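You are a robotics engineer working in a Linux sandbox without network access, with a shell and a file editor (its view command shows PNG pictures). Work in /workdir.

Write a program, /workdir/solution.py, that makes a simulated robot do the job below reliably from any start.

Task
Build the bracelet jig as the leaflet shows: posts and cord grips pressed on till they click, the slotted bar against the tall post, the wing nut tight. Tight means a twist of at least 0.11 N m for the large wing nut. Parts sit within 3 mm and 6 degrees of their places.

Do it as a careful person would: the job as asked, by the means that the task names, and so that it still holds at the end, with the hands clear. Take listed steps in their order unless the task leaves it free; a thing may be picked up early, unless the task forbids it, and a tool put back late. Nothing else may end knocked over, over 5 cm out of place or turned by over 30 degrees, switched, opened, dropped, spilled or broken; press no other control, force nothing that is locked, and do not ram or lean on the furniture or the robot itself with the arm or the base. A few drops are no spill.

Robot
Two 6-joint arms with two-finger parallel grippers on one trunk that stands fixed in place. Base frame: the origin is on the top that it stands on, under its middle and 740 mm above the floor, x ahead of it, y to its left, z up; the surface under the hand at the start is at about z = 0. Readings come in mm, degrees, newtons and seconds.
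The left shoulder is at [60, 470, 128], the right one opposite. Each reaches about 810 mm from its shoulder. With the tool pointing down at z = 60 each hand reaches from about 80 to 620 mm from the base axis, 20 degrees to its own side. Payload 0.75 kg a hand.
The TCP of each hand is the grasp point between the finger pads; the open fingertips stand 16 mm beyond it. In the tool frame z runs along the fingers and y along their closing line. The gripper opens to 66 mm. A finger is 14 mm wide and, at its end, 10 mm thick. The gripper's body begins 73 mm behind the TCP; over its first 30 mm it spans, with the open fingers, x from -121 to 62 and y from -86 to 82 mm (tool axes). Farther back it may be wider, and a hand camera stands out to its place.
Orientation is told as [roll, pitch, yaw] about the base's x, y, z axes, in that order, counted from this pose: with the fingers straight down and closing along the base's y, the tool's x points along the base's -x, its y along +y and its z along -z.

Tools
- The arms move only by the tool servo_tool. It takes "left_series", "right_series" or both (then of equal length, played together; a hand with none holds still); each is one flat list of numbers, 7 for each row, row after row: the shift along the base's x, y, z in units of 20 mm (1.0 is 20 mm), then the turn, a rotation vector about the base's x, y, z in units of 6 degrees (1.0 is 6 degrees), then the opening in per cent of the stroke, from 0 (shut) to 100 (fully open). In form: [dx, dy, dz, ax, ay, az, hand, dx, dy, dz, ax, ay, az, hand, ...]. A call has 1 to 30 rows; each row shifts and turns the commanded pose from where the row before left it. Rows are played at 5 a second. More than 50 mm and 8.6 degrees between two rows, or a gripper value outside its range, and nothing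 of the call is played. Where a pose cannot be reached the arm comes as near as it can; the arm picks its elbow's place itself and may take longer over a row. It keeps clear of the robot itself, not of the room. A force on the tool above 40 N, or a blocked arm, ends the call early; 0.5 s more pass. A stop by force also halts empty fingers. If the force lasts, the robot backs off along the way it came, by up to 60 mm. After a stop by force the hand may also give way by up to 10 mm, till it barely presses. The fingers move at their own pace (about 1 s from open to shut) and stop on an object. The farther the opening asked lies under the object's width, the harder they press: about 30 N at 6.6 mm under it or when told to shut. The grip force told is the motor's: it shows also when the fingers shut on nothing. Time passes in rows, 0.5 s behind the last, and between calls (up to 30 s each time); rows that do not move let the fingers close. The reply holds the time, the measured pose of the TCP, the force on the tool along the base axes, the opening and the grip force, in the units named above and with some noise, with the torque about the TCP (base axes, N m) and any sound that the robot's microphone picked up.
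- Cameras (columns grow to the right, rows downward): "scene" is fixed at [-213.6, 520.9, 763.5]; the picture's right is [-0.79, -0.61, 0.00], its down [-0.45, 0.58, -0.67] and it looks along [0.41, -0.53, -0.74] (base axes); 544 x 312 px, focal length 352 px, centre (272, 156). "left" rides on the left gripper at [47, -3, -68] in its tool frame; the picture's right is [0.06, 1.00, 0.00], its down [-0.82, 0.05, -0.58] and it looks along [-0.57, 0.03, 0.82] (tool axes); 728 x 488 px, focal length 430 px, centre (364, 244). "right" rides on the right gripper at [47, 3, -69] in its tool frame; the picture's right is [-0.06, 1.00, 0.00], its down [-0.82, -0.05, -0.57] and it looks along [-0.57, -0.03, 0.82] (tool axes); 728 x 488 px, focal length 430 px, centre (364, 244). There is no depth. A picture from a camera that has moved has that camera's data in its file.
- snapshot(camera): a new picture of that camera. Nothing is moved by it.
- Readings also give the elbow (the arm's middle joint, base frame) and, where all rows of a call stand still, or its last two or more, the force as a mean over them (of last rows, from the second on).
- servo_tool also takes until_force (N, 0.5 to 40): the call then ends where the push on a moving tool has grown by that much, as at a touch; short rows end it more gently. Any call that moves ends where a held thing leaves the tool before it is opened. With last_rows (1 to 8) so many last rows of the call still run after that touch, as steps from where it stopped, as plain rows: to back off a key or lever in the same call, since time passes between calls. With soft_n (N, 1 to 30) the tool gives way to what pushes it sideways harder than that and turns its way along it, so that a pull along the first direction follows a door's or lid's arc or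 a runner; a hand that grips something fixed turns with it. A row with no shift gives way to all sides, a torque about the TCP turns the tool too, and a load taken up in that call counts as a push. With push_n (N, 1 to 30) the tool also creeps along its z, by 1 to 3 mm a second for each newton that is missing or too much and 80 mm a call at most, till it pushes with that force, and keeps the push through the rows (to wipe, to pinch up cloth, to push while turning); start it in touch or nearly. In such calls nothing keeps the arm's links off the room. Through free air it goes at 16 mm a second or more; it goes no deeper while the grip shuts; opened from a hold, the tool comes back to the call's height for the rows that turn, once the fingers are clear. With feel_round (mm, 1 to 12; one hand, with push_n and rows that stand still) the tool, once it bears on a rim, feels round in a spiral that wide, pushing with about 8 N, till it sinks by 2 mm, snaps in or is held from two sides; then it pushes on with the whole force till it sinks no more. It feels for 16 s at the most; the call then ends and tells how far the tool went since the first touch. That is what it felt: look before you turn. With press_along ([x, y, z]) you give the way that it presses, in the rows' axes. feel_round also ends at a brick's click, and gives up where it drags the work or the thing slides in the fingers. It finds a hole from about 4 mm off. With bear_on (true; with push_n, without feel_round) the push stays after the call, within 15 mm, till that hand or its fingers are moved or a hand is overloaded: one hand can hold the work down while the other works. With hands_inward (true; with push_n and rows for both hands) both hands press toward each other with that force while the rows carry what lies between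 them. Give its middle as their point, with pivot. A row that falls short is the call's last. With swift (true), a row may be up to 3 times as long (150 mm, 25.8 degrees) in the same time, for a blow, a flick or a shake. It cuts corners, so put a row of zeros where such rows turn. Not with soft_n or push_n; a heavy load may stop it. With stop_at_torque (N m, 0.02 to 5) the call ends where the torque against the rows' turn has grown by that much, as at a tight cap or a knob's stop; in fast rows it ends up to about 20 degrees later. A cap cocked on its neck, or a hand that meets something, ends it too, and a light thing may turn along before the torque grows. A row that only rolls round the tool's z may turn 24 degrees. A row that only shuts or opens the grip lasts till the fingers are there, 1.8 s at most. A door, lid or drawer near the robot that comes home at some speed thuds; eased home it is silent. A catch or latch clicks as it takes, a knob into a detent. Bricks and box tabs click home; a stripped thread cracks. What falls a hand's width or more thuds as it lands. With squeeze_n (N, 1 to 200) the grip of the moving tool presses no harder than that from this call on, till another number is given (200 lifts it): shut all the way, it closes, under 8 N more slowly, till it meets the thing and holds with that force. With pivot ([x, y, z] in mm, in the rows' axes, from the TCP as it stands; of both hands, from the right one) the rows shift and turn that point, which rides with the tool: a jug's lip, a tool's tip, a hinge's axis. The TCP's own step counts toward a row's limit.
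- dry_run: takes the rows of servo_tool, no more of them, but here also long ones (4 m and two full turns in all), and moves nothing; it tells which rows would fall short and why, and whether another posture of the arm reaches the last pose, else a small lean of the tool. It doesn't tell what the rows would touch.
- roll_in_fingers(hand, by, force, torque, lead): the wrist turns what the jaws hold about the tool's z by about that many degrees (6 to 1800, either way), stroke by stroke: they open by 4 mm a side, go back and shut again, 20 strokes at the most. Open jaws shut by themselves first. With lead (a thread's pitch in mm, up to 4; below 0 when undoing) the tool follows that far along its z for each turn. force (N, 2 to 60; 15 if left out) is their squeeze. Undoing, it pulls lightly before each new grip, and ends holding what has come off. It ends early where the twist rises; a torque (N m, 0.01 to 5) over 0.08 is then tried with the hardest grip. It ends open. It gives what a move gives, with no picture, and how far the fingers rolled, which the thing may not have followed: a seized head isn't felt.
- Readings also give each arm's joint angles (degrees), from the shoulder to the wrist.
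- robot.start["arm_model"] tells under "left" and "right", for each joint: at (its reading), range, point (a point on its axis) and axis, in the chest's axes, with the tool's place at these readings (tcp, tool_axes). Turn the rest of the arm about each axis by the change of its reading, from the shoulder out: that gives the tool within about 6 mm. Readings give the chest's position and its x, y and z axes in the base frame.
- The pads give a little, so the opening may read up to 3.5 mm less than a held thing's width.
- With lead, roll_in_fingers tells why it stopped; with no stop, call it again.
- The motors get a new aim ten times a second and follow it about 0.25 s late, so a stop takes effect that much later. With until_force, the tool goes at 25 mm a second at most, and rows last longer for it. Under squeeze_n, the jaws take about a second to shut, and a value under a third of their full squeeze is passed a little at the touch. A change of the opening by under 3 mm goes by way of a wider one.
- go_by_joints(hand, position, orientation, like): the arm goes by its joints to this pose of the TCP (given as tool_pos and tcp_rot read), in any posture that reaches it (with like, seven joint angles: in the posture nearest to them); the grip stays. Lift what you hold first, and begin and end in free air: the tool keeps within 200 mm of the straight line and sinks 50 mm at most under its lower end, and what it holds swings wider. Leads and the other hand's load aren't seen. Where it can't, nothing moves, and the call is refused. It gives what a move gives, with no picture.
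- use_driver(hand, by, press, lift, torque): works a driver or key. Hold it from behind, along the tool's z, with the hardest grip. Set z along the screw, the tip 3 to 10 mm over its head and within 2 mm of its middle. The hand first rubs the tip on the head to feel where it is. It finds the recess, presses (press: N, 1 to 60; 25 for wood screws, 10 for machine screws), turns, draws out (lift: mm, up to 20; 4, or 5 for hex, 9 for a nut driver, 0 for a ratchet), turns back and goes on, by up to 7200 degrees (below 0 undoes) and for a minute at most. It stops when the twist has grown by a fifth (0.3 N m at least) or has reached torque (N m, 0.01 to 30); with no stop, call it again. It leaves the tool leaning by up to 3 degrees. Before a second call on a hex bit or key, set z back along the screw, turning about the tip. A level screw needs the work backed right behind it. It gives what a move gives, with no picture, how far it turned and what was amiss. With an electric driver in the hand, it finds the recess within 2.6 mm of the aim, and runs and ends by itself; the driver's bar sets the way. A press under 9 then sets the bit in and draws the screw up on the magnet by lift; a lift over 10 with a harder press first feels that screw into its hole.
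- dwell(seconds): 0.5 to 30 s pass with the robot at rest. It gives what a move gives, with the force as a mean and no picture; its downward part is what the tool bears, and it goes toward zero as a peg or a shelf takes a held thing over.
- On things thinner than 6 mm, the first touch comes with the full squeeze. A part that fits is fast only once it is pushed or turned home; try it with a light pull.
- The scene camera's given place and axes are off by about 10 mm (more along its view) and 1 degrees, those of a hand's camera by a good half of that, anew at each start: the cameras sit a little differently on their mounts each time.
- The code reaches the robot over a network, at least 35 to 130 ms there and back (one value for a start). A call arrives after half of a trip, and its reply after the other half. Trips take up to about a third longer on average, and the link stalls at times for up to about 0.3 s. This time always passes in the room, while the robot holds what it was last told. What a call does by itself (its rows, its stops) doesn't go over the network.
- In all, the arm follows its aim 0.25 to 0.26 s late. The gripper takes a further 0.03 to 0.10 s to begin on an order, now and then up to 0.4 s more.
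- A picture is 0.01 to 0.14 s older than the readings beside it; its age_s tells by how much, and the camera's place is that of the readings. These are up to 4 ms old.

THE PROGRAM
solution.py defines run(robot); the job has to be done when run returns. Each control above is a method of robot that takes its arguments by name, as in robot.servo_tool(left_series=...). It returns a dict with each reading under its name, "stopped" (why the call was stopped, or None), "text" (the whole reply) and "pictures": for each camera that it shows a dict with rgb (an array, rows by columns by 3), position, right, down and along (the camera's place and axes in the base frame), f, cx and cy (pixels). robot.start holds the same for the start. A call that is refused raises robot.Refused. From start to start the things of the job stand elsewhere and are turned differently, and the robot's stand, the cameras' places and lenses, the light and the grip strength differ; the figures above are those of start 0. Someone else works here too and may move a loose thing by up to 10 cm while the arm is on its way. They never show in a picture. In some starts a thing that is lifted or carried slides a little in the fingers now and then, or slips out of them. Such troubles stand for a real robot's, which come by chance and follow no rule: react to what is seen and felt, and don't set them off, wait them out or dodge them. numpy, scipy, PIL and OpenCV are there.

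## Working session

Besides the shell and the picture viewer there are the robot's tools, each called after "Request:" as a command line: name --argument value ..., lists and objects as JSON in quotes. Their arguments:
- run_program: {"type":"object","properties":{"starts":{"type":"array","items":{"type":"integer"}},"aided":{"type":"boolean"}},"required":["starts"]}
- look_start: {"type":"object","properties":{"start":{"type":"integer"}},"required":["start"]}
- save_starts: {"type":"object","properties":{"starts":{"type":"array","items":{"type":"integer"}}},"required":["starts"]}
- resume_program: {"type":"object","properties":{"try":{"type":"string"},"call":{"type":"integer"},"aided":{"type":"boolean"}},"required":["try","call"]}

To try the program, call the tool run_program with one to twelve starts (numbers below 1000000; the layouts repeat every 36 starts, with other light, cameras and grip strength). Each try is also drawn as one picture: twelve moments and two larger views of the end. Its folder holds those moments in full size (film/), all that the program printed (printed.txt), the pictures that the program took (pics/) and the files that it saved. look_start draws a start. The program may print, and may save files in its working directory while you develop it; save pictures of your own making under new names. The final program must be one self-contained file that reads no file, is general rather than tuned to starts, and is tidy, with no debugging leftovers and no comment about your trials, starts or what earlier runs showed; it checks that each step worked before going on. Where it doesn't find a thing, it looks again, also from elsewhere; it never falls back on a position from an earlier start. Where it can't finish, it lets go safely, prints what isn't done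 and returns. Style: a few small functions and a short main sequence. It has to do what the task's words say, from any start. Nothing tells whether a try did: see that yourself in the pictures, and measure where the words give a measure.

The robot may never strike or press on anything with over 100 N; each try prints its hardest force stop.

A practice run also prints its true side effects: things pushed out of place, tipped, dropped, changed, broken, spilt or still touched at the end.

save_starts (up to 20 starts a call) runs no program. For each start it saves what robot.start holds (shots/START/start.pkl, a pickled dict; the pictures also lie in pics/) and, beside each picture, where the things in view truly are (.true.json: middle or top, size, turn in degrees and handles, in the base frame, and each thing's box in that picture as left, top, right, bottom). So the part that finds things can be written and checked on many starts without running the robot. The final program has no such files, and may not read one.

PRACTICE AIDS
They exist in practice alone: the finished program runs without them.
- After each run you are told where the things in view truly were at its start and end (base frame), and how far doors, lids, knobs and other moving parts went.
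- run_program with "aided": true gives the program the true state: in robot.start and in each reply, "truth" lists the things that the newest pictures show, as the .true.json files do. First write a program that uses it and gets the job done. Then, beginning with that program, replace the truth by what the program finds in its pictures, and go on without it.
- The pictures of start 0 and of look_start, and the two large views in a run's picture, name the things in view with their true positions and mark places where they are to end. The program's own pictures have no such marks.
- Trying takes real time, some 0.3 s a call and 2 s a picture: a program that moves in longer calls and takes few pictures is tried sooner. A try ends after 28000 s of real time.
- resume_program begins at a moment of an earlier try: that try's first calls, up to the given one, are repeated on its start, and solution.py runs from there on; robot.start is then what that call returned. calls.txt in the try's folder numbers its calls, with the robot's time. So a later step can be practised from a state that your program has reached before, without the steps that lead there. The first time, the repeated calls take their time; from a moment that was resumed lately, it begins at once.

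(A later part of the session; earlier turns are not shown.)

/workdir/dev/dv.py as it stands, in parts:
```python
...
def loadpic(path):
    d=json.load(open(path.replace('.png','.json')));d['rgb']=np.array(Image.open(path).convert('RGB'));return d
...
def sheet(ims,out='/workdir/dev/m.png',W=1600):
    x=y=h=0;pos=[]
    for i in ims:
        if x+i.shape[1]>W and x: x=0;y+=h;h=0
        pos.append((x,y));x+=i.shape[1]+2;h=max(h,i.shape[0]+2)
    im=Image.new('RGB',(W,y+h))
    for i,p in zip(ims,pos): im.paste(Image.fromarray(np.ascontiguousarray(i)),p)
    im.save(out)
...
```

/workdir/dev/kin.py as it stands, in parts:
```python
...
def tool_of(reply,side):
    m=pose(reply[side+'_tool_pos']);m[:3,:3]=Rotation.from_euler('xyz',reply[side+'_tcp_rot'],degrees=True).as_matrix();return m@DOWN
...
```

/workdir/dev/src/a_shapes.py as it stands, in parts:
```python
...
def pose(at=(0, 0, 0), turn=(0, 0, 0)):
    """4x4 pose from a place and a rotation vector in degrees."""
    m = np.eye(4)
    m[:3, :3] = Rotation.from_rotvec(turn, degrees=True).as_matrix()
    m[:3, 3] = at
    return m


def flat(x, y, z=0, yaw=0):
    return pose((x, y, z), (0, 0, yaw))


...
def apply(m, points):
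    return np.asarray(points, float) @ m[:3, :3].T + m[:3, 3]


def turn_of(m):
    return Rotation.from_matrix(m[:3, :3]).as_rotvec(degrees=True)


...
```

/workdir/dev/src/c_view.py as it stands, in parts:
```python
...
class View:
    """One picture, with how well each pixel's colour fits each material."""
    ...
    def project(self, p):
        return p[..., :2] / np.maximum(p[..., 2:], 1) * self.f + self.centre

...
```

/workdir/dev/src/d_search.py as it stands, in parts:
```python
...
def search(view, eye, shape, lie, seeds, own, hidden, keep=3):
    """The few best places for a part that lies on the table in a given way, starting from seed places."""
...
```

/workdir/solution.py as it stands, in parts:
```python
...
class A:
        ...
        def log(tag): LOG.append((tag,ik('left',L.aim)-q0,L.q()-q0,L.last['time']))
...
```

Request:
run_program --starts '[0]'

```text
start 0: the program ran to its end; ended at 215 s after 155 calls; force stops 1, the hardest at 40 N; side effects: none; picture: runs/008_start0/film.png
truly, at the start (base frame, mm): ruled jig base middle [292.0, 184.0, 27.0], turned 65.0 degrees; slotted jig bar middle [107.0, 56.0, 12.0], turned -73.0 degrees; nylon washer middle [312.0, -18.0, 18.0], turned -117.0 degrees; tall jig post middle [159.0, -118.0, 29.0], turned 26.0 degrees; large wing nut middle [239.0, -233.0, 8.0], turned 41.0 degrees; short jig post middle [52.0, 239.0, 23.0], turned 9.0 degrees; cord grip middle [85.0, 295.0, 12.0], turned 104.0 degrees; cord grip middle [147.0, -258.0, 12.0], turned 167.0 degrees; hardware rest middle [299.0, -42.0, 8.0], turned -117.0 degrees; jig leaflet middle [485.0, -4.0, 133.0], turned -89.0 degrees; masking tape roll middle [570.0, 450.0, 12.0], turned -90.0 degrees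; sealed paste pot middle [550.0, 550.0, 42.0], turned -90.0 degrees
truly, at the end (base frame, mm): ruled jig base middle [292.0, 184.0, 27.0], turned 65.0 degrees; slotted jig bar middle [107.0, 56.0, 12.0], turned -73.0 degrees; nylon washer middle [312.0, -18.0, 18.0], turned -117.0 degrees; tall jig post middle [159.0, -118.0, 29.0], turned 26.0 degrees; large wing nut middle [239.0, -233.0, 8.0], turned 41.0 degrees; short jig post middle [52.0, 239.0, 23.0], turned 9.0 degrees; cord grip middle [85.0, 295.0, 12.0], turned 104.0 degrees; cord grip middle [147.0, -258.0, 12.0], turned 167.0 degrees; hardware rest middle [299.0, -42.0, 8.0], turned -117.0 degrees; jig leaflet middle [485.0, -4.0, 133.0], turned -89.0 degrees
time: 197.4
left_tool_pos: [198.9, -58.2, 123.2]
left_tcp_rot: [-0.9, -14.3, -80.3]
left_contact_force: [1.2, -3.4, -0.5]
left_mean force: [0.92, -4.55, -0.03]
left_torque: [-0.03, -0.14, -0.02]
left_grip_width: 66.0
left_grip_force: 0.1
left_joint angles: [74.4, 29.7, 0.0, 68.4, 2.5, 67.8, -6.6]
left_elbow: [114.9, 277.6, 361.0]
right_tool_pos: [199.7, -351.4, 226.9]
right_tcp_rot: [1.3, 0.2, 60.0]
right_contact_force: [0.4, -0.4, -0.4]
right_mean force: [-0.03, 0.02, 0.07]
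right_torque: [-0.02, 0.01, -0.04]
right_grip_width: 65.9
right_grip_force: 0.0
right_joint angles: [39.1, -33.1, 0.0, 120.3, 1.1, 93.5, -20.9]
right_elbow: [-26.2, -540.6, 410.9]
chest position: [0.2, -0.1, 127.8]
chest axes: [[1.0, 0.0, 0.0], [0.0, 1.0, 0.0], [0.0, 0.0, 1.0]]
every row is in reach ['every row is in reach']
left hand would fall short: row 1, 2, 3, 4, 5, 6, 7, 8, 9, 10 (row 1: the arm is stretched; short by 20.0 mm and 0.0 degrees; no clear posture reaches the last pose from here)
```

```bash
cd /workdir/dev; cat > an7.py <<'E'
import pickle,numpy as np
np.set_printoptions(precision=2,suppress=True,linewidth=170)
L=pickle.load(open('/workdir/runs/008_start0/log.pkl','rb'))
for k,(t,c,r,tm) in enumerate(L):
    if k<49 or t!='stair' or k%3==0: print(t,round(c[0],2),r,c-r if t=='stair' else '')
E
python an7.py; ls /workdir/runs/008_start0/pics; tail -18 /workdir/runs/008_start0/calls.txt; cat mont.py
```

```text
go -0.0 [ 0.14 -0.56  1.01  0.32 -0.01  0.19] 
stair -0.0 [ 0.17 -0.35  0.59  0.27 -0.    0.23] [-0.17  0.35 -0.59 -0.27  0.   -0.23]
stair 0.15 [ 0.11 -0.19  0.48  0.51  0.09  0.14] [ 0.04  0.34 -0.33 -0.36  0.06  0.01]
stair 0.3 [ 0.14 -0.15  0.66  0.63 -0.04  0.14] [ 0.16  0.45 -0.36 -0.33  0.34  0.16]
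stair 0.45 [0.2  0.1  0.65 0.61 0.03 0.21] [ 0.25  0.35 -0.2  -0.16  0.42  0.24]
stair 0.6 [ 0.24  0.04  1.02  0.98 -0.05  0.29] [ 0.36  0.56 -0.42 -0.38  0.65  0.31]
stair 0.75 [0.44 0.25 1.32 0.96 0.16 0.49] [ 0.31  0.5  -0.57 -0.21  0.59  0.26]
stair 0.9 [0.48 0.37 1.35 1.26 0.35 0.59] [ 0.42  0.53 -0.45 -0.36  0.55  0.31]
stair 1.05 [0.77 0.5  1.45 1.24 0.43 0.88] [ 0.28  0.55 -0.4  -0.19  0.62  0.17]
stair 1.2 [0.93 0.99 1.55 1.31 0.84 1.03] [ 0.27  0.21 -0.35 -0.11  0.36  0.17]
stair 1.2 [0.93 1.06 1.46 1.33 0.96 1.03] [ 0.27  0.14 -0.26 -0.13  0.24  0.17]
stair 1.05 [0.94 1.04 1.51 1.33 0.93 1.03] [ 0.11  0.01 -0.46 -0.28  0.12  0.02]
stair 0.9 [0.93 1.05 1.5  1.33 0.93 1.02] [-0.03 -0.15 -0.6  -0.43 -0.03 -0.12]
stair 0.75 [0.93 1.   1.52 1.09 0.82 1.06] [-0.18 -0.25 -0.77 -0.34 -0.07 -0.31]
stair 0.6 [0.65 1.06 1.29 1.12 0.77 0.77] [-0.05 -0.46 -0.69 -0.52 -0.17 -0.17]
stair 0.45 [0.63 1.06 0.96 0.77 0.16 0.71] [-0.18 -0.61 -0.51 -0.32  0.29 -0.26]
stair 0.3 [0.28 0.98 1.07 0.83 0.01 0.34] [ 0.02 -0.68 -0.77 -0.53  0.29 -0.04]
stair 0.15 [ 0.25  1.    1.    0.58 -0.08  0.26] [-0.1  -0.85 -0.85 -0.43  0.23 -0.11]
stair -0.0 [-0.08  1.01  0.92  0.55 -0.11 -0.07] [ 0.08 -1.01 -0.92 -0.55  0.11  0.07]
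stair -0.15 [-0.21  0.96  0.96  0.47 -0.38 -0.19] [ 0.06 -1.11 -1.11 -0.62  0.23  0.04]
stair -0.3 [-0.4   0.94  0.42  0.53 -0.46 -0.28] [ 0.1  -1.24 -0.72 -0.83  0.16 -0.02]
stair -0.45 [-0.43  0.89  0.3   0.06 -0.49 -0.34] [-0.02 -1.34 -0.75 -0.51  0.04 -0.11]
stair -0.6 [-0.7   0.82  0.07 -0.03 -0.57 -0.6 ] [ 0.1  -1.42 -0.67 -0.57 -0.03 -0.  ]
stair -0.75 [-0.86  0.62 -0.28 -0.01 -0.86 -0.76] [ 0.11 -1.37 -0.47 -0.74  0.11  0.01]
stair -0.9 [-0.91  0.5  -0.33 -0.28 -0.94 -0.76] [ 0.01 -1.4  -0.57 -0.62  0.04 -0.14]
stair -1.05 [-1.17  0.33 -0.4  -0.26 -1.1  -1.03] [ 0.12 -1.38 -0.65 -0.79  0.05 -0.02]
stair -1.2 [-1.16  0.32 -0.52 -0.7  -1.08 -1.05] [-0.04 -1.52 -0.68 -0.5  -0.12 -0.15]
stair -1.2 [-1.23  0.27 -0.56 -0.72 -1.1  -1.11] [ 0.03 -1.47 -0.64 -0.48 -0.1  -0.09]
stair -1.05 [-1.26  0.27 -0.58 -0.66 -1.28 -1.15] [ 0.21 -1.32 -0.47 -0.39  0.23  0.1 ]
stair -0.9 [-1.26  0.05 -0.22 -0.56 -1.45 -1.07] [ 0.36 -0.95 -0.68 -0.34  0.55  0.17]
stair -0.75 [-1.11  0.03 -0.08 -0.35 -1.52 -0.95] [ 0.36 -0.78 -0.67 -0.4   0.77  0.2 ]
stair -0.6 [-0.91 -0.01 -0.08 -0.3  -0.77 -0.76] [ 0.31 -0.59 -0.52 -0.3   0.17  0.16]
stair -0.45 [-0.71 -0.04  0.19 -0.3  -1.   -0.56] [ 0.26 -0.41 -0.64 -0.15  0.55  0.11]
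stair -0.3 [-0.66 -0.01  0.22  0.04 -0.93 -0.47] [ 0.36 -0.29 -0.52 -0.34  0.63  0.17]
stair -0.15 [-0.61  0.03  0.15  0.25 -0.44 -0.45] [ 0.46 -0.18 -0.3  -0.4   0.29  0.3 ]
stair -0.0 [-0.44  0.01  0.18  0.35 -0.48 -0.29] [ 0.44 -0.01 -0.18 -0.35  0.48  0.29]
wig+ -0.0 [-0.36  0.02  0.03  0.08 -0.58 -0.37] 
wig+ -0.0 [-0.51 -0.05  0.23  0.45 -0.49 -0.38] 
wig+ -0.0 [-0.44 -0.17  0.24  0.33 -0.45 -0.59] 
wig+ -0.0 [-0.44 -0.24  0.82  0.39 -0.67 -0.51] 
wig- -0.0 [-0.03  0.59  1.2   0.52 -0.07 -0.12] 
wig- -0.0 [ 0.11  0.67  1.42  0.53 -0.37  0.22] 
wig- -0.0 [ 0.05  0.72  1.31  0.55 -0.2   0.06] 
dith -0.0 [-0.17  0.2   1.12  0.58 -0.64 -0.26] 
dith -0.0 [-0.13  0.31  0.93  0.44 -0.72 -0.2 ] 
dith -0.0 [-0.17  0.21  0.81  0.51 -0.63 -0.15] 
dith -0.0 [-0.17  0.04  0.57  0.3  -0.68 -0.22] 
dwell -0.0 [-0.17  0.05  0.61  0.32 -0.63 -0.22] 
go -0.0 [ 0.33 -0.09 -0.21 -0.15  0.31  0.09] 
stair 0.3 [ 0.4  -0.28  0.34 -0.14  0.09  0.85] [-0.1   0.58 -0.04  0.44  0.21 -0.55]
stair 0.75 [ 0.97 -0.27  0.84  0.25  0.69  1.27] [-0.22  1.02 -0.09  0.5   0.06 -0.52]
stair 1.2 [1.17 0.17 1.04 0.89 1.36 1.32] [ 0.03  1.03  0.16  0.31 -0.16 -0.12]
stair 0.9 [1.2  0.29 1.08 0.67 1.28 1.41] [-0.3   0.61 -0.18  0.23 -0.38 -0.51]
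stair 0.45 [0.71 0.1  1.06 0.37 0.88 0.95] [-0.26  0.35 -0.61  0.08 -0.43 -0.5 ]
stair 0.0 [ 0.22 -0.14  0.7  -0.18  0.37  0.08] [-0.22  0.14 -0.7   0.18 -0.37 -0.08]
stair -0.45 [-0.27 -0.68  0.01 -0.34 -0.16 -0.35] [-0.18  0.23 -0.46 -0.11 -0.29 -0.1 ]
stair -0.9 [-0.56 -0.88 -0.5  -0.98 -0.43 -0.62] [-0.34 -0.02 -0.4   0.08 -0.47 -0.28]
stair -1.2 [-0.77 -1.34 -0.65 -1.55 -0.86 -0.54] [-0.43  0.14 -0.55  0.35 -0.34 -0.66]
stair -0.75 [-0.64 -1.49 -0.53 -1.1  -0.84 -0.48] [-0.11  0.74 -0.22  0.35  0.09 -0.27]
stair -0.3 [-0.24 -1.33 -0.43 -0.7  -0.19 -0.11] [-0.06  1.03  0.13  0.4  -0.11 -0.19]
wig+ 0.0 [-0.16 -1.04 -0.24 -0.36  0.02 -0.34] 
wig+ 0.0 [-0.14 -1.33 -0.22 -0.29  0.22 -0.24] 
wig+ 0.0 [-0.28 -1.04 -0.34 -0.28  0.19 -0.39] 
wig+ 0.0 [-0.25 -1.12 -0.21 -0.29 -0.   -0.25] 
wig- 0.0 [ 0.46 -0.15  0.51 -0.17  0.58  0.42] 
wig- 0.0 [ 0.4  -0.2   0.59 -0.17  0.54  0.36] 
wig- 0.0 [ 0.44 -0.3   0.69 -0.26  0.47  0.33] 
dith 0.0 [ 0.12 -0.6   0.24 -0.23  0.3   0.2 ] 
dith 0.0 [ 0.27 -0.56 -0.02 -0.4   0.24  0.42] 
dith 0.0 [ 0.23 -0.65  0.27 -0.24  0.19  0.31] 
dith 0.0 [ 0.28 -0.65  0.29 -0.38  0.31  0.43] 
dwell 0.0 [ 0.26 -0.66  0.26 -0.31  0.28  0.37] 
go 0.0 [-0.38 -0.38  1.07  0.7  -0.12 -0.26] 
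stair 0.3 [-0.06 -0.11  1.04  0.89 -0.14 -0.32] [ 0.36  0.41 -0.74 -0.59  0.44  0.62]
stair 0.75 [0.24 0.38 1.1  1.52 0.16 0.02] [ 0.51  0.37 -0.35 -0.77  0.59  0.73]
stair 1.2 [0.66 0.88 1.68 1.95 0.9  0.57] [ 0.54  0.32 -0.48 -0.75  0.3   0.63]
stair 0.9 [0.73 0.89 1.75 1.84 0.7  0.67] [ 0.17  0.01 -0.85 -0.94  0.2   0.23]
stair 0.45 [ 0.42  0.91  1.28  1.47  0.35 -0.08] [ 0.03 -0.46 -0.83 -1.02  0.1   0.53]
stair 0.0 [ 0.03  0.86  0.65  0.96 -0.01 -0.46] [-0.03 -0.86 -0.65 -0.96  0.01  0.46]
stair -0.45 [-0.53  0.84  0.14  0.61 -0.42 -1.06] [ 0.08 -1.29 -0.59 -1.06 -0.03  0.61]
stair -0.9 [-0.94  0.47 -0.2   0.16 -0.66 -1.55] [ 0.04 -1.37 -0.7  -1.06 -0.24  0.65]
stair -1.2 [-1.38 -0.   -0.41 -0.13 -1.43 -1.92] [ 0.18 -1.2  -0.79 -1.07  0.23  0.72]
stair -0.75 [-1.33 -0.01 -0.26  0.18 -1.22 -1.81] [ 0.58 -0.74 -0.49 -0.93  0.47  1.06]
stair -0.3 [-0.72 -0.12 -0.08  0.24 -0.28 -1.07] [ 0.42 -0.18 -0.22 -0.54 -0.02  0.77]
wig+ 0.0 [-0.36 -0.15  0.14  0.62 -0.44 -0.68] 
wig+ 0.0 [-0.44 -0.1   0.4   0.76 -0.52 -0.92] 
wig+ 0.0 [-0.47 -0.11  0.52  0.83 -0.73 -0.78] 
wig+ 0.0 [-0.41 -0.16  0.63  0.67 -0.7  -0.96] 
wig- 0.0 [-0.26  0.95  1.43  0.97 -0.27 -0.77] 
wig- 0.0 [-0.18  0.98  0.66  1.05  0.28 -0.6 ] 
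wig- 0.0 [-0.25  1.02  0.76  1.04  0.34 -0.67] 
dith 0.0 [-0.39  0.39  0.55  1.02  0.17 -0.98] 
dith 0.0 [-0.28  0.4   0.33  0.84 -0.14 -0.8 ] 
dith 0.0 [-0.4   0.5   1.02  0.96 -0.21 -0.79] 
dith 0.0 [-0.26  0.41  0.55  1.05 -0.15 -0.97] 
dwell 0.0 [-0.3   0.33  0.64  1.06 -0.16 -1.  ] 
000_left.json
000_left.png
000_right.json
000_right.png
000_scene.json
000_scene.png
175_left.json
175_left.png
178_left.json
178_left.png
179_scene.json
179_scene.png
138 171.5 s servo_tool
139 172.9 s servo_tool
140 174.2 s servo_tool
141 178.6 s servo_tool
142 183.0 s servo_tool
143 187.4 s servo_tool
144 191.8 s servo_tool
145 197.4 s dwell
146 201.8 s servo_tool
147 203.4 s servo_tool
148 203.5 s snapshot
149 208.7 s servo_tool
150 209.1 s snapshot
151 209.1 s snapshot
152 212.7 s servo_tool
153 214.4 s servo_tool
154 214.4 s dry_run
155 214.5 s dry_run
import sys
from PIL import Image
# usage: mont.py out cols scale [rot] files...
out,cols,scale=sys.argv[1],int(sys.argv[2]),float(sys.argv[3])
fs=sys.argv[4:];rot=False
if fs[0]=='rot': rot=True;fs=fs[1:]
ims=[Image.open(f).convert('RGB') for f in fs]
if rot: ims=[i.rotate(180) for i in ims]
w=int(max(i.width for i in ims)*scale);h=int(max(i.height for i in ims)*scale)
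im=Image.new('RGB',(w*cols,h*((len(ims)+cols-1)//cols)))
for k,i in enumerate(ims): im.paste(i.resize((int(i.width*scale),int(i.height*scale)),Image.LANCZOS),(w*(k%cols),h*(k//cols)))
im.save(out)
```

```bash
cd /workdir/dev; P=../runs/008_start0/pics; python mont.py m.png 2 0.75 rot $P/175_left.png $P/178_left.png; python mont.py m2.png 1 1.6 $P/179_scene.png
```

```text
(no output)
```

View /workdir/dev/m.png

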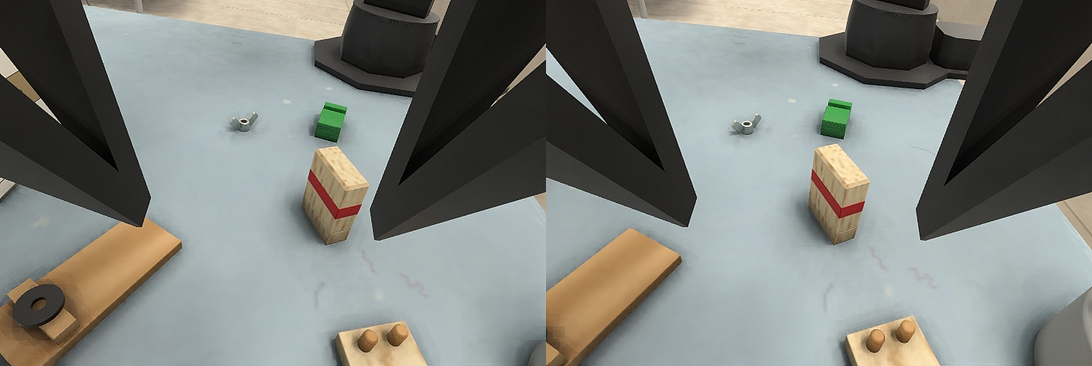

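View /workdir/dev/m2.png

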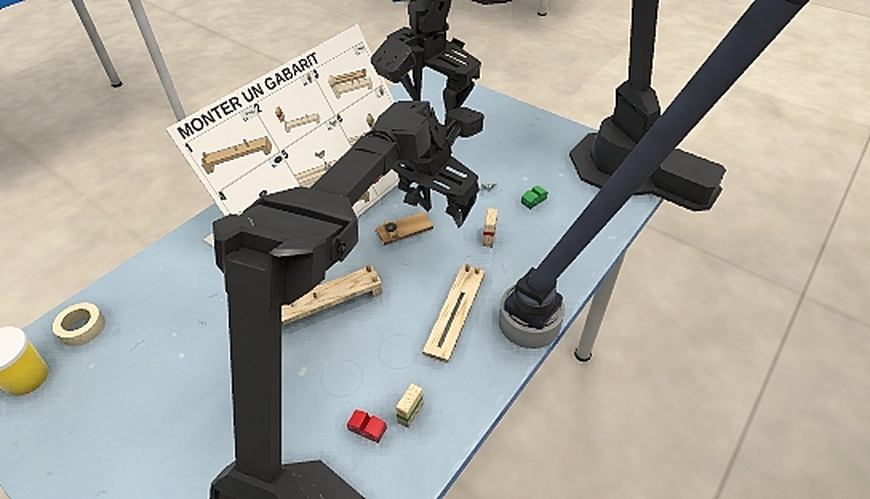

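```bash
cd /workdir/dev; cat > /workdir/solution.py <<'E'
import pickle
for f in ['src/a_shapes','kin']: exec(open(f'/workdir/dev/{f}.py').read())
class A:
    def __init__(s,r,side): s.r=r;s.side=side;s.last=r.start;s.aim=tool_of(r.start,side)
    def q(s): return ik(s.side,tool_of(s.last,s.side))
    def play(s,poses,**k):
        rows=[]
        for p in poses:
            rows.append([*(p[:3,3]-s.aim[:3,3])/20,*turn_of(p@inv(s.aim))/6,100]);s.aim=p
        for i in range(0,len(rows),30): s.last=s.r.servo_tool(**{s.side+'_series':[float(v) for r in rows[i:i+30] for v in r]},**k)
    def go(s,T):
        a,b=ik(s.side,s.aim),ik(s.side,T);n=int(np.abs(b-a).max()/4)+2
        s.play([fk(s.side,a+(b-a)*t)[1] for t in np.linspace(0,1,n)[1:]])
def run(robot):
    L,R=A(robot,'left'),A(robot,'right');LOG=[]
    R.go(flat(200,-350,220,60)@DOWN)
    for T in [flat(200,20,120,-60)@DOWN]:
        L.go(T)
        def log(tag): LOG.append((tag,L.aim,tool_of(L.last,'left'),L.last['left_contact_force'],L.last['time']))
        log('go')
        for k in range(4): L.play([L.aim]);log('zero')
        for tag,d,n in (('x',(.3,0,0),30),('y',(0,.3,0),30),('z',(0,0,-1),25),('-y',(0,-.5,0),25)):
            for k in range(n): L.play([pose(d)@L.aim]);log(tag)
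        for tag,d,n in (('xs',(-.05,0,0),16),):
            for k in range(n): L.play([pose(np.array(d)*(j+1))@L.aim for j in range(10)]);log(tag)
    pickle.dump(LOG,open('log.pkl','wb'))
E
cat > an7.py <<'E'
import pickle,numpy as np,sys
for f in ['src/a_shapes','kin']: exec(open(f'/workdir/dev/{f}.py').read())
np.set_printoptions(precision=1,suppress=True,linewidth=170,floatmode='fixed')
L=pickle.load(open(f'/workdir/runs/{sys.argv[1]}/log.pkl','rb'))
for k,(t,c,r,F,tm) in enumerate(L):
    print(t,c[:3,3]-L[0][1][:3,3],r[:3,3]-L[0][1][:3,3],' '.join('%5.2f'%v for v in ik('left',r)-ik('left',c)))
E
```

```text
(no output)
```

Request:
run_program --starts '[0]'

```text
start 0: the program ran to its end; ended at 138 s after 132 calls; force stops 0; side effects: none; picture: runs/009_start0/film.png
truly, at the start (base frame, mm): ruled jig base middle [292.0, 184.0, 27.0], turned 65.0 degrees; slotted jig bar middle [107.0, 56.0, 12.0], turned -73.0 degrees; nylon washer middle [312.0, -18.0, 18.0], turned -117.0 degrees; tall jig post middle [159.0, -118.0, 29.0], turned 26.0 degrees; large wing nut middle [239.0, -233.0, 8.0], turned 41.0 degrees; short jig post middle [52.0, 239.0, 23.0], turned 9.0 degrees; cord grip middle [85.0, 295.0, 12.0], turned 104.0 degrees; cord grip middle [147.0, -258.0, 12.0], turned 167.0 degrees; hardware rest middle [299.0, -42.0, 8.0], turned -117.0 degrees; jig leaflet middle [485.0, -4.0, 133.0], turned -89.0 degrees; masking tape roll middle [570.0, 450.0, 12.0], turned -90.0 degrees; sealed paste pot middle [550.0, 550.0, 42.0], turned -90.0 degrees
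truly, at the end (base frame, mm): ruled jig base middle [292.0, 184.0, 27.0], turned 65.0 degrees; slotted jig bar middle [107.0, 56.0, 12.0], turned -73.0 degrees; nylon washer middle [312.0, -18.0, 18.0], turned -117.0 degrees; tall jig post middle [159.0, -118.0, 29.0], turned 26.0 degrees; large wing nut middle [239.0, -233.0, 8.0], turned 41.0 degrees; short jig post middle [52.0, 239.0, 23.0], turned 9.0 degrees; cord grip middle [85.0, 295.0, 12.0], turned 104.0 degrees; cord grip middle [147.0, -258.0, 12.0], turned 167.0 degrees; hardware rest middle [299.0, -42.0, 8.0], turned -117.0 degrees; jig leaflet middle [485.0, -4.0, 133.0], turned -89.0 degrees
```

```bash
cd /workdir/dev; python an7.py 009_start0
```

```text
go [0.0 0.0 0.0] [-3.1  3.5  0.4]  0.10 -0.56  0.82  0.31  0.18  0.24
zero [0.0 0.0 0.0] [-3.1  2.8  0.3]  0.10 -0.51  0.75  0.39  0.08  0.22
zero [0.0 0.0 0.0] [-3.1  2.7  0.3]  0.10 -0.49  0.72  0.39  0.09  0.23
zero [0.0 0.0 0.0] [-3.0  2.5  0.4]  0.11 -0.52  0.75  0.37 -0.01  0.24
zero [0.0 0.0 0.0] [-3.0  2.4  0.4]  0.11 -0.50  0.72  0.37  0.00  0.24
x [0.3 0.0 0.0] [-2.7  2.1  0.2]  0.12 -0.43  0.65  0.37  0.01  0.15
x [0.6 0.0 0.0] [-2.6  2.0  0.2]  0.15 -0.42  0.64  0.37  0.01  0.18
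x [0.9 0.0 0.0] [-1.4  2.1 -0.0]  0.05 -0.45  0.72  0.34 -0.14  0.08
x [1.2 0.0 0.0] [-1.3  2.0 -0.1]  0.07 -0.44  0.72  0.34 -0.15  0.11
x [1.5 0.0 0.0] [-1.2  2.0 -0.1]  0.10 -0.45  0.74  0.34 -0.16  0.13
x [1.8 0.0 0.0] [-0.3  2.2 -0.0]  0.02 -0.46  0.73  0.34 -0.15  0.05
x [2.1 0.0 0.0] [-0.2  2.1 -0.1]  0.05 -0.45  0.74  0.34 -0.16  0.08
x [2.4 0.0 0.0] [-0.2  2.0 -0.1]  0.09 -0.45  0.73  0.34 -0.16  0.12
x [2.7 0.0 0.0] [-0.1  2.0 -0.2]  0.11 -0.45  0.77  0.34 -0.18  0.14
x [3.0 0.0 0.0] [ 0.0  1.8 -1.3]  0.13 -0.32  0.76  0.37 -0.22  0.16
x [3.3 0.0 0.0] [ 0.1  1.7 -1.3]  0.16 -0.31  0.75  0.37 -0.21  0.19
x [3.6 0.0 0.0] [ 1.1  1.8 -1.7]  0.07 -0.27  0.76  0.36 -0.27  0.10
x [3.9 0.0 0.0] [ 1.1  1.8 -1.7]  0.11 -0.29  0.79  0.36 -0.28  0.14
x [4.2 0.0 0.0] [ 2.1  1.9 -1.5]  0.02 -0.27  0.73  0.36 -0.23  0.05
x [4.5 0.0 0.0] [ 2.1  1.8 -1.5]  0.06 -0.27  0.73  0.36 -0.23  0.09
x [4.8 0.0 0.0] [ 2.2  1.8 -1.5]  0.08 -0.28  0.75  0.36 -0.24  0.11
x [5.1 0.0 0.0] [ 2.9  2.1 -1.6]  0.03 -0.31  0.81  0.36 -0.27 -0.05
x [5.4 0.0 0.0] [ 2.9  2.0 -1.6]  0.06 -0.31  0.81  0.36 -0.27 -0.01
x [5.7 0.0 0.0] [ 3.7  2.3 -1.5] -0.01 -0.34  0.84  0.36 -0.27 -0.08
x [6.0 0.0 0.0] [ 3.8  2.2 -1.4]  0.02 -0.34  0.82  0.36 -0.25 -0.05
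x [6.3 0.0 0.0] [ 4.5  2.1 -1.4] -0.06 -0.31  0.77  0.46 -0.25 -0.15
x [6.6 0.0 0.0] [ 4.5  2.1 -1.4] -0.02 -0.40  0.91  0.44 -0.40 -0.11
x [6.9 0.0 0.0] [ 4.6  2.0 -1.3]  0.01 -0.40  0.89  0.44 -0.38 -0.08
x [7.2 0.0 0.0] [ 4.6  1.9 -1.3]  0.05 -0.40  0.89  0.44 -0.38 -0.04
x [7.5 0.0 0.0] [ 4.7  1.8 -1.3]  0.07 -0.39  0.88  0.44 -0.38  0.09
x [7.8 0.0 0.0] [ 4.7  1.8 -1.3]  0.11 -0.41  0.91  0.44 -0.39  0.12
x [8.1 0.0 0.0] [ 5.6  2.0 -1.2]  0.03 -0.41  0.90  0.44 -0.37 -0.06
x [8.4 0.0 0.0] [ 5.7  2.0 -1.1]  0.05 -0.43  0.91  0.44 -0.36  0.07
x [8.7 0.0 0.0] [ 5.8  1.9 -1.1]  0.08 -0.42  0.90  0.44 -0.36  0.09
x [9.0 0.0 0.0] [ 6.6  2.0 -1.4]  0.02 -0.40  0.92  0.44 -0.40  0.03
y [9.0 0.3 0.0] [ 6.7  1.9 -1.4]  0.02 -0.32  0.78  0.44 -0.35  0.04
y [9.0 0.6 0.0] [ 6.8  1.8 -1.3]  0.02 -0.24  0.64  0.44 -0.28  0.04
y [9.0 0.9 0.0] [ 7.3  2.0 -1.3] -0.03 -0.19  0.55  0.44 -0.25 -0.01
y [9.0 1.2 0.0] [ 7.3  2.0 -1.4] -0.02 -0.13  0.47  0.44 -0.23 -0.00
y [9.0 1.5 0.0] [ 7.4  1.9 -1.5] -0.01 -0.04  0.35  0.44 -0.20  0.00
y [9.0 1.8 0.0] [ 7.4  2.0 -1.6] -0.01  0.00  0.31  0.44 -0.19  0.01
y [9.0 2.1 0.0] [ 7.4  2.7 -2.5] -0.03  0.03  0.43  0.46 -0.25 -0.02
y [9.0 2.4 0.0] [ 7.4  2.8 -2.6] -0.03  0.14  0.28  0.48 -0.11 -0.02
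y [9.0 2.7 0.0] [ 7.5  2.9 -2.7] -0.03  0.19  0.22  0.48 -0.10 -0.03
y [9.0 3.0 0.0] [ 7.5  3.0 -2.8] -0.03  0.24  0.17  0.48 -0.09 -0.02
y [9.0 3.3 0.0] [ 7.8  4.3 -4.4] -0.08  0.28  0.41  0.42 -0.16 -0.06
y [9.0 3.6 0.0] [ 7.8  4.3 -4.4] -0.06  0.34  0.32  0.42 -0.13 -0.05
y [9.0 3.9 0.0] [ 7.9  4.4 -4.4] -0.07  0.38  0.24  0.42 -0.10 -0.05
y [9.0 4.2 0.0] [ 7.9  4.5 -4.5] -0.06  0.43  0.20  0.42 -0.10 -0.04
y [9.0 4.5 0.0] [ 7.9  4.6 -4.5] -0.05  0.46  0.14  0.42 -0.07 -0.04
y [9.0 4.8 0.0] [ 8.0  4.7 -4.5] -0.06  0.51  0.06  0.42 -0.05 -0.04
y [9.0 5.1 0.0] [ 8.2  5.2 -5.1] -0.10  0.58  0.07  0.44 -0.02 -0.08
y [9.0 5.4 0.0] [ 8.1  5.4 -5.4] -0.08  0.60  0.09  0.44 -0.07 -0.07
y [9.0 5.7 0.0] [ 8.1  5.5 -5.4] -0.07  0.64  0.03  0.44 -0.05 -0.06
y [9.0 6.0 0.0] [ 7.8  6.2 -6.1] -0.06  0.65  0.16  0.46 -0.08 -0.06
y [9.0 6.3 0.0] [ 7.8  6.2 -6.1] -0.05  0.70  0.07  0.46 -0.05 -0.04
y [9.0 6.6 0.0] [ 7.9  6.3 -6.1] -0.05  0.75  0.00  0.46 -0.02 -0.05
y [9.0 6.9 0.0] [ 7.9  6.4 -6.1] -0.05  0.78 -0.06  0.46 -0.00 -0.04
y [9.0 7.2 0.0] [ 7.9  6.5 -6.1] -0.04  0.82 -0.12  0.46  0.02 -0.03
y [9.0 7.5 0.0] [ 7.4  7.6 -7.7] -0.03  0.85  0.16  0.50 -0.08 -0.03
y [9.0 7.8 0.0] [ 8.5  8.4 -8.6] -0.14  0.95  0.18  0.42 -0.08 -0.13
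y [9.0 8.1 0.0] [ 8.5  8.5 -8.6] -0.13  0.98  0.12  0.42 -0.06 -0.12
y [9.0 8.4 0.0] [ 8.2  9.3 -9.7] -0.13  0.99  0.33  0.44 -0.18 -0.12
y [9.0 8.7 0.0] [ 8.1  9.3 -9.6] -0.10  1.03  0.24  0.44 -0.13 -0.10
y [9.0 9.0 0.0] [ 8.1  9.4 -9.5] -0.10  1.07  0.17  0.44 -0.09 -0.09
z [ 9.0  9.0 -1.0] [  8.2   9.3 -10.0] -0.10  1.01  0.16  0.42 -0.13 -0.09
z [ 9.0  9.0 -2.0] [  8.0  10.1 -11.9] -0.11  0.96  0.42  0.44 -0.24 -0.11
z [ 9.0  9.0 -3.0] [  8.1  10.0 -12.2] -0.11  0.89  0.39  0.42 -0.24 -0.11
z [ 9.0  9.0 -4.0] [  8.1   9.9 -12.1] -0.15  0.84  0.25  0.52 -0.07 -0.16
z [ 9.0  9.0 -5.0] [  8.2   9.5 -11.8] -0.13  0.73  0.17  0.48 -0.08 -0.14
z [ 9.0  9.0 -6.0] [  8.2   9.5 -11.8] -0.13  0.69  0.05  0.48  0.09 -0.14
z [ 9.0  9.0 -7.0] [  8.3   9.3 -12.2] -0.12  0.64  0.01  0.46  0.08 -0.03
z [ 9.0  9.0 -8.0] [  8.4   9.2 -12.9] -0.12  0.58  0.03  0.44  0.01 -0.03
z [ 9.0  9.0 -9.0] [  8.4   9.9 -14.2] -0.16  0.54  0.17  0.46  0.02 -0.07
z [  9.0   9.0 -10.0] [  8.5   9.5 -14.3] -0.15  0.51  0.04  0.44  0.08 -0.05
z [  9.0   9.0 -11.0] [  8.3  10.0 -15.7] -0.14  0.36  0.35  0.43 -0.18 -0.04
z [  9.0   9.0 -12.0] [  8.3  10.0 -16.4] -0.14  0.35  0.31  0.43 -0.13 -0.04
z [  9.0   9.0 -13.0] [  8.4   9.9 -16.8] -0.18  0.26  0.33  0.51 -0.18 -0.10
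z [  9.0   9.0 -14.0] [  8.5   9.9 -17.3] -0.18  0.18  0.36  0.49 -0.23 -0.10
z [  9.0   9.0 -15.0] [  8.5   9.8 -17.4] -0.18  0.15  0.23  0.49 -0.07 -0.10
z [  9.0   9.0 -16.0] [  8.6   9.6 -17.7] -0.17  0.10  0.18  0.47 -0.06 -0.09
z [  9.0   9.0 -17.0] [  8.5  10.0 -19.6] -0.18  0.13  0.31  0.49 -0.12 -0.11
z [  9.0   9.0 -18.0] [  8.6   9.8 -19.7] -0.18  0.06  0.24  0.47 -0.08 -0.10
z [  9.0   9.0 -19.0] [  8.7   9.6 -20.0] -0.17  0.00  0.19  0.45 -0.08 -0.09
z [  9.0   9.0 -20.0] [  8.6   9.7 -20.1] -0.17 -0.07  0.13  0.45  0.06 -0.08
z [  9.0   9.0 -21.0] [  8.7   9.3 -20.5] -0.20 -0.10  0.06  0.53  0.04 -0.13
z [  9.0   9.0 -22.0] [  8.9   9.8 -21.5] -0.20 -0.17  0.17  0.43  0.02 -0.11
z [  9.0   9.0 -23.0] [  9.0   9.4 -21.7] -0.23 -0.21  0.08  0.51  0.03 -0.16
z [  9.0   9.0 -24.0] [  8.9   9.1 -21.8] -0.19 -0.27  0.01  0.49  0.07 -0.13
z [  9.0   9.0 -25.0] [  9.2   8.9 -22.4] -0.21 -0.31 -0.02  0.47  0.03 -0.14
-y [  9.0   8.5 -25.0] [  9.2   9.0 -22.6] -0.24 -0.40  0.18  0.47 -0.07 -0.17
-y [  9.0   8.0 -25.0] [  9.2   9.1 -22.8] -0.26 -0.50  0.37  0.47 -0.17 -0.19
-y [  9.0   7.5 -25.0] [  8.9   9.0 -23.4] -0.25 -0.50  0.48  0.49 -0.18 -0.18
-y [  9.0   7.0 -25.0] [  8.9   9.0 -23.5] -0.27 -0.58  0.64  0.49 -0.26 -0.20
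-y [  9.0   6.5 -25.0] [  8.9   9.3 -24.9] -0.32 -0.52  0.82  0.53 -0.30 -0.26
-y [  9.0   6.0 -25.0] [  8.9   9.2 -24.9] -0.33 -0.59  0.94  0.53 -0.35 -0.28
-y [  9.0   5.5 -25.0] [  8.9   9.2 -25.3] -0.35 -0.66  1.13  0.53 -0.47 -0.30
-y [  9.0   5.0 -25.0] [  8.8   8.4 -25.9] -0.29 -0.50  1.00  0.45 -0.37 -0.22
-y [  9.0   4.5 -25.0] [  8.8   8.2 -25.8] -0.30 -0.63  1.18  0.43 -0.53 -0.22
-y [  9.0   4.0 -25.0] [  9.4   7.3 -25.9] -0.39 -0.53  1.04  0.53 -0.51 -0.34
-y [  9.0   3.5 -25.0] [  9.4   7.2 -25.8] -0.41 -0.61  1.15  0.53 -0.54 -0.35
-y [  9.0   3.0 -25.0] [  9.7   6.3 -26.6] -0.43 -0.47  1.09  0.53 -0.62 -0.37
-y [  9.0   2.5 -25.0] [  9.7   6.2 -26.5] -0.44 -0.55  1.20  0.53 -0.65 -0.39
-y [  9.0   2.0 -25.0] [  9.9   5.5 -26.5] -0.46 -0.51  1.12  0.53 -0.62 -0.40
-y [  9.0   1.5 -25.0] [  9.9   5.3 -26.4] -0.47 -0.57  1.20  0.53 -0.64 -0.41
-y [  9.0   1.0 -25.0] [  9.9   5.2 -26.4] -0.48 -0.64  1.32  0.53 -0.68 -0.43
-y [  9.0   0.5 -25.0] [ 10.0   4.5 -26.5] -0.49 -0.53  1.16  0.55 -0.53 -0.44
-y [  9.0   0.0 -25.0] [  9.9   3.6 -26.7] -0.47 -0.45  1.08  0.55 -0.53 -0.51
-y [  9.0  -0.5 -25.0] [  9.9   3.5 -26.7] -0.48 -0.53  1.20  0.55 -0.57 -0.53
-y [  9.0  -1.0 -25.0] [  9.0   2.9 -26.9] -0.37 -0.55  1.28  0.55 -0.63 -0.42
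-y [  9.0  -1.5 -25.0] [  9.0   2.7 -26.8] -0.38 -0.62  1.37  0.55 -0.65 -0.43
-y [  9.0  -2.0 -25.0] [  8.8   1.3 -26.7] -0.33 -0.47  1.11  0.55 -0.54 -0.37
-y [  9.0  -2.5 -25.0] [  8.8   1.2 -26.7] -0.34 -0.54  1.23  0.55 -0.59 -0.39
-y [  9.0  -3.0 -25.0] [  9.0   0.7 -27.0] -0.36 -0.52  1.25  0.55 -0.63 -0.41
-y [  9.0  -3.5 -25.0] [  9.0   0.6 -27.0] -0.38 -0.59  1.37  0.55 -0.68 -0.42
xs [  8.5  -3.5 -25.0] [  9.0  -0.3 -26.9] -0.37 -0.32  0.90  0.47 -0.37 -0.39
xs [  8.0  -3.5 -25.0] [  8.7  -0.6 -26.8] -0.38 -0.26  0.78  0.47 -0.31 -0.40
xs [  7.5  -3.5 -25.0] [  8.6  -0.6 -27.0] -0.43 -0.22  0.76  0.47 -0.33 -0.45
xs [  7.0  -3.5 -25.0] [  7.8  -0.8 -27.0] -0.38 -0.21  0.73  0.47 -0.32 -0.40
xs [  6.5  -3.5 -25.0] [  7.2  -1.0 -27.3] -0.36 -0.16  0.72  0.47 -0.35 -0.39
xs [  6.0  -3.5 -25.0] [  6.6  -1.2 -27.1] -0.34 -0.14  0.64  0.47 -0.29 -0.37
xs [  5.5  -3.5 -25.0] [  6.4  -1.2 -27.2] -0.38 -0.12  0.63  0.47 -0.30 -0.40
xs [  5.0  -3.5 -25.0] [  5.4  -1.3 -27.4] -0.33 -0.05  0.56  0.49 -0.20 -0.35
xs [  4.5  -3.5 -25.0] [  4.5  -1.5 -28.0] -0.27 -0.01  0.60  0.49 -0.29 -0.30
xs [  4.0  -3.5 -25.0] [  4.1  -1.5 -27.7] -0.29 -0.02  0.56  0.49 -0.24 -0.31
xs [  3.5  -3.5 -25.0] [  3.3  -1.7 -27.8] -0.24  0.01  0.54  0.49 -0.24 -0.27
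xs [  3.0  -3.5 -25.0] [  2.9  -0.9 -28.9] -0.29 -0.01  0.79  0.52 -0.38 -0.33
xs [  2.5  -3.5 -25.0] [  2.3  -1.1 -28.8] -0.27  0.02  0.73  0.52 -0.34 -0.31
xs [  2.0  -3.5 -25.0] [  1.8  -1.2 -28.9] -0.27  0.04  0.71  0.52 -0.35 -0.31
xs [  1.5  -3.5 -25.0] [  1.1  -1.5 -29.0] -0.24  0.09  0.65  0.52 -0.34 -0.27
xs [  1.0  -3.5 -25.0] [  0.1  -1.6 -28.9] -0.18  0.07  0.65  0.52 -0.33 -0.21
```

```bash
cd /workdir/dev; cat > /workdir/solution.py <<'E'
import pickle,re
for f in ['src/a_shapes','kin']: exec(open(f'/workdir/dev/{f}.py').read())
class A:
    def __init__(s,r,side): s.r=r;s.side=side;s.last=r.start;s.aim=tool_of(r.start,side)
    def q(s): return ik(s.side,tool_of(s.last,s.side))
    def rows(s,poses):
        rows=[];a=s.aim
        for p in poses:
            rows.append([*(p[:3,3]-a[:3,3])/20,*turn_of(p@inv(a))/6,100]);a=p
        return rows
    def play(s,poses,**k):
        rows=s.rows(poses);s.aim=poses[-1]
        for i in range(0,len(rows),30): s.last=s.r.servo_tool(**{s.side+'_series':[float(v) for r in rows[i:i+30] for v in r]},**k)
    def dry(s,poses): return s.r.dry_run(**{s.side+'_series':[float(v) for r in s.rows(poses) for v in r]})['text']
    def go(s,T):
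        a,b=ik(s.side,s.aim),ik(s.side,T);n=int(np.abs(b-a).max()/4)+2
        s.play([fk(s.side,a+(b-a)*t)[1] for t in np.linspace(0,1,n)[1:]])
def run(robot):
    L,R=A(robot,'left'),A(robot,'right');LOG=[]
    R.go(flat(200,-350,220,60)@DOWN)
    L.go(flat(180,60,200,-70)@DOWN)
    for z in (100,30):
      for yaw in range(-210,100,30):
        t=L.dry([flat(180,0,200,(yaw-70)/2)@DOWN,flat(180,0,z,yaw)@DOWN]+[flat(175-5*k,0,z,yaw)@DOWN for k in range(28)])
        m=re.search(r'row (\d+)',t);print(z,yaw,m and 175-5*(int(m[1])-3),t[t.find('('):][:110] if yaw%90==0 else '')
    for x,y,z in((70,-100,60),(50,-100,60),(30,-100,60)):
        print(x,L.dry([flat(180,0,200,-90)@DOWN,flat(180,-110,z,-180)@DOWN,flat(x,y-10,z,-180)@DOWN])[:150])
    # stop behaviour
    L.go(flat(200,300,60,-60)@DOWN);L.go(flat(170,290,40,-60)@DOWN)
    def show(t): l=L.last;print(t,l['left_tool_pos'],l['left_tcp_rot'],l['left_contact_force'],l['stopped'],[x for x in l['text'].split('\n') if not x.startswith(('left_','right_','chest','time'))])
    show('before')
    L.play([pose((0,0,-3*k))@L.aim for k in range(1,20)],until_force=6);show('touch')
    L.aim=tool_of(L.last,'left')
    L.play([L.aim]);show('zero')
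    L.play([pose((0,0,30))@L.aim]);show('up30')
    L.play([pose((0,0,-28))@L.aim]);show('down28')
    L.play([L.aim]*10,push_n=15);show('push15')
    L.aim=tool_of(L.last,'left')
    L.play([L.aim]);show('zero')
    L.play([pose((0,0,30))@L.aim]);show('up30')
E
```

```text
(no output)
```

Request:
run_program --starts '[0]'

```text
start 0: the program ran to its end; ended at 23 s after 36 calls; force stops 1, the hardest at 45 N; side effects: none; picture: runs/010_start0/film.png
truly, at the start (base frame, mm): ruled jig base middle [292.0, 184.0, 27.0], turned 65.0 degrees; slotted jig bar middle [107.0, 56.0, 12.0], turned -73.0 degrees; nylon washer middle [312.0, -18.0, 18.0], turned -117.0 degrees; tall jig post middle [159.0, -118.0, 29.0], turned 26.0 degrees; large wing nut middle [239.0, -233.0, 8.0], turned 41.0 degrees; short jig post middle [52.0, 239.0, 23.0], turned 9.0 degrees; cord grip middle [85.0, 295.0, 12.0], turned 104.0 degrees; cord grip middle [147.0, -258.0, 12.0], turned 167.0 degrees; hardware rest middle [299.0, -42.0, 8.0], turned -117.0 degrees; jig leaflet middle [485.0, -4.0, 133.0], turned -89.0 degrees; masking tape roll middle [570.0, 450.0, 12.0], turned -90.0 degrees; sealed paste pot middle [550.0, 550.0, 42.0], turned -90.0 degrees
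truly, at the end (base frame, mm): ruled jig base middle [292.0, 184.0, 27.0], turned 65.0 degrees; slotted jig bar middle [107.0, 56.0, 12.0], turned -73.0 degrees; nylon washer middle [312.0, -18.0, 18.0], turned -117.0 degrees; tall jig post middle [159.0, -118.0, 29.0], turned 26.0 degrees; large wing nut middle [239.0, -233.0, 8.0], turned 41.0 degrees; short jig post middle [52.0, 239.0, 23.0], turned 9.0 degrees; cord grip middle [85.0, 295.0, 12.0], turned 104.0 degrees; cord grip middle [147.0, -258.0, 12.0], turned 167.0 degrees; hardware rest middle [299.0, -42.0, 8.0], turned -117.0 degrees; jig leaflet middle [485.0, -4.0, 133.0], turned -89.0 degrees; masking tape roll middle [570.0, 450.0, 12.0], turned -90.0 degrees
and 0.0 degrees; no clear posture reaches the la
30 30 65 
30 60 90 
30 90 95 (row 19: the arm would meet the robot's body; short by 5.0 mm and 0.0 degrees; no clear posture reaches the la
70 left hand would fall short: row 2 (row 2: the arm is stretched; short by 10.0 mm and 5.0 degrees; another posture of the arm reaches the last pose)
50 left hand would fall short: row 2 (row 2: the arm is stretched; short by 10.0 mm and 5.0 degrees; another posture of the arm reaches the last pose)
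30 left hand would fall short: row 2 (row 2: the arm is stretched; short by 10.0 mm and 5.0 degrees; another posture of the arm reaches the last pose)
before [170.6, 291.4, 46.2] [-0.4, -0.3, -60.3] [1.3, -0.3, 4.7] None ["left joints allow a turn about the tool's z of: [170.0, -170.0]"]
touch [171.1, 289.4, 15.7] [-0.4, -0.5, -59.7] [2.2, -2.2, 0.7] stopped in row 12 (left hand): the force on the tool changed by as much as was asked; the commanded pose now lies on the row's line, as far along as the tool got ["left joints allow a turn about the tool's z of: [170.0, -170.0]", "stopped in row 12 (left hand): the force on the tool changed by as much as was asked; the commanded pose now lies on the row's line, as far along as the tool got"]
zero [171.0, 289.4, 15.7] [-0.4, -0.5, -59.7] [4.7, -6.4, -2.1] None ["left joints allow a turn about the tool's z of: [170.0, -170.0]"]
up30 [167.3, 294.1, 40.9] [-0.5, 0.4, -60.0] [-0.3, -0.4, -5.6] None ["left joints allow a turn about the tool's z of: [170.0, -170.0]"]
down28 [170.3, 289.9, 21.1] [-0.4, -0.6, -60.0] [-0.1, -1.4, 3.6] None ["left joints allow a turn about the tool's z of: [170.0, -170.0]"]
push15 [171.5, 289.2, 15.7] [-0.3, -0.9, -58.7] [-1.4, 1.1, 5.1] stopped in row 5 (left hand): the force on the tool passed its limit at 45 N (the readings are from after the stop); the commanded pose is now the measured one ["left joints allow a turn about the tool's z of: [170.0, -170.0]", 'stops so far: 1, the hardest at 45 N', 'stopped in row 5 (left hand): the force on the tool passed its limit at 45 N (the readings are from after the stop); the commanded pose is now the measured one']
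zero [171.5, 289.2, 15.8] [-0.3, -0.9, -58.7] [-1.7, 1.2, 3.5] None ["left joints allow a turn about the tool's z of: [170.0, -170.0]", 'stops so far: 1, the hardest at 45 N']
up30 [169.8, 290.9, 40.9] [-0.3, -0.1, -58.9] [0.5, 1.1, -5.3] None ["left joints allow a turn about the tool's z of: [170.0, -170.0]", 'stops so far: 1, the hardest at 45 N']
```

```bash
cd /workdir; head -24 runs/010_start0/printed.txt | cut -c1-90; tail -8 runs/010_start0/calls.txt
```

```text
100 -210 45 
100 -180 95 (row 19: the arm would meet the robot's body; short by 7.0 mm and 0.0 degrees;
100 -150 40 
100 -120 65 
100 -90 70 (row 24: the arm would meet the robot's body; short by 7.0 mm and 0.0 degrees; 
100 -60 65 
100 -30 40 
100 0 45 (row 29: the arm would meet the robot's body; short by 7.0 mm and 0.0 degrees; no
100 30 40 
100 60 65 
100 90 90 (row 20: joint 6 at its end (1 is at the shoulder); short by 6.0 mm and 1.0 degr
30 -210 70 
30 -180 120 (row 14: the arm would meet the robot's body; short by 6.0 mm and 0.0 degrees;
30 -150 65 
30 -120 90 
30 -90 90 (row 20: the arm would meet the robot's body; short by 7.0 mm and 0.0 degrees; n
30 -60 90 
30 -30 65 
30 0 70 (row 24: the arm would meet the robot's body; short by 6.0 mm and 0.0 degrees; no 
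30 30 65 
30 60 90 
30 90 95 (row 19: the arm would meet the robot's body; short by 5.0 mm and 0.0 degrees; no
70 left hand would fall short: row 2 (row 2: the arm is stretched; short by 10.0 mm and 5.
50 left hand would fall short: row 2 (row 2: the arm is stretched; short by 10.0 mm and 5.
29 14.2 s servo_tool
30 17.3 s servo_tool
31 18.1 s servo_tool
32 18.9 s servo_tool
33 19.6 s servo_tool
34 21.1 s servo_tool
35 21.9 s servo_tool
36 22.6 s servo_tool
```

```bash
cd /workdir/dev; python - <<'E'
exec(open('/workdir/dev/dv.py').read())
ims=[]
for s in (0,1,7,16,23,33):
    v=View(loadpic(f'/workdir/shots/{s}/pics/000_scene.png'));im=v.rgb.astype('uint8').copy()
    for p in ([[0,0,0],[0,0,400]],[[0,0,50],[-127,0,400]]):
        uv=v.project(apply(inv(v.told),p)).astype(int);cv2.line(im,tuple(uv[0].tolist()),tuple(uv[1].tolist()),(255,0,0) if p[0][2]==0 else (0,255,0),1)
    ims.append(im)
sheet(ims,W=1640)
E
```

```text
(no output)
```

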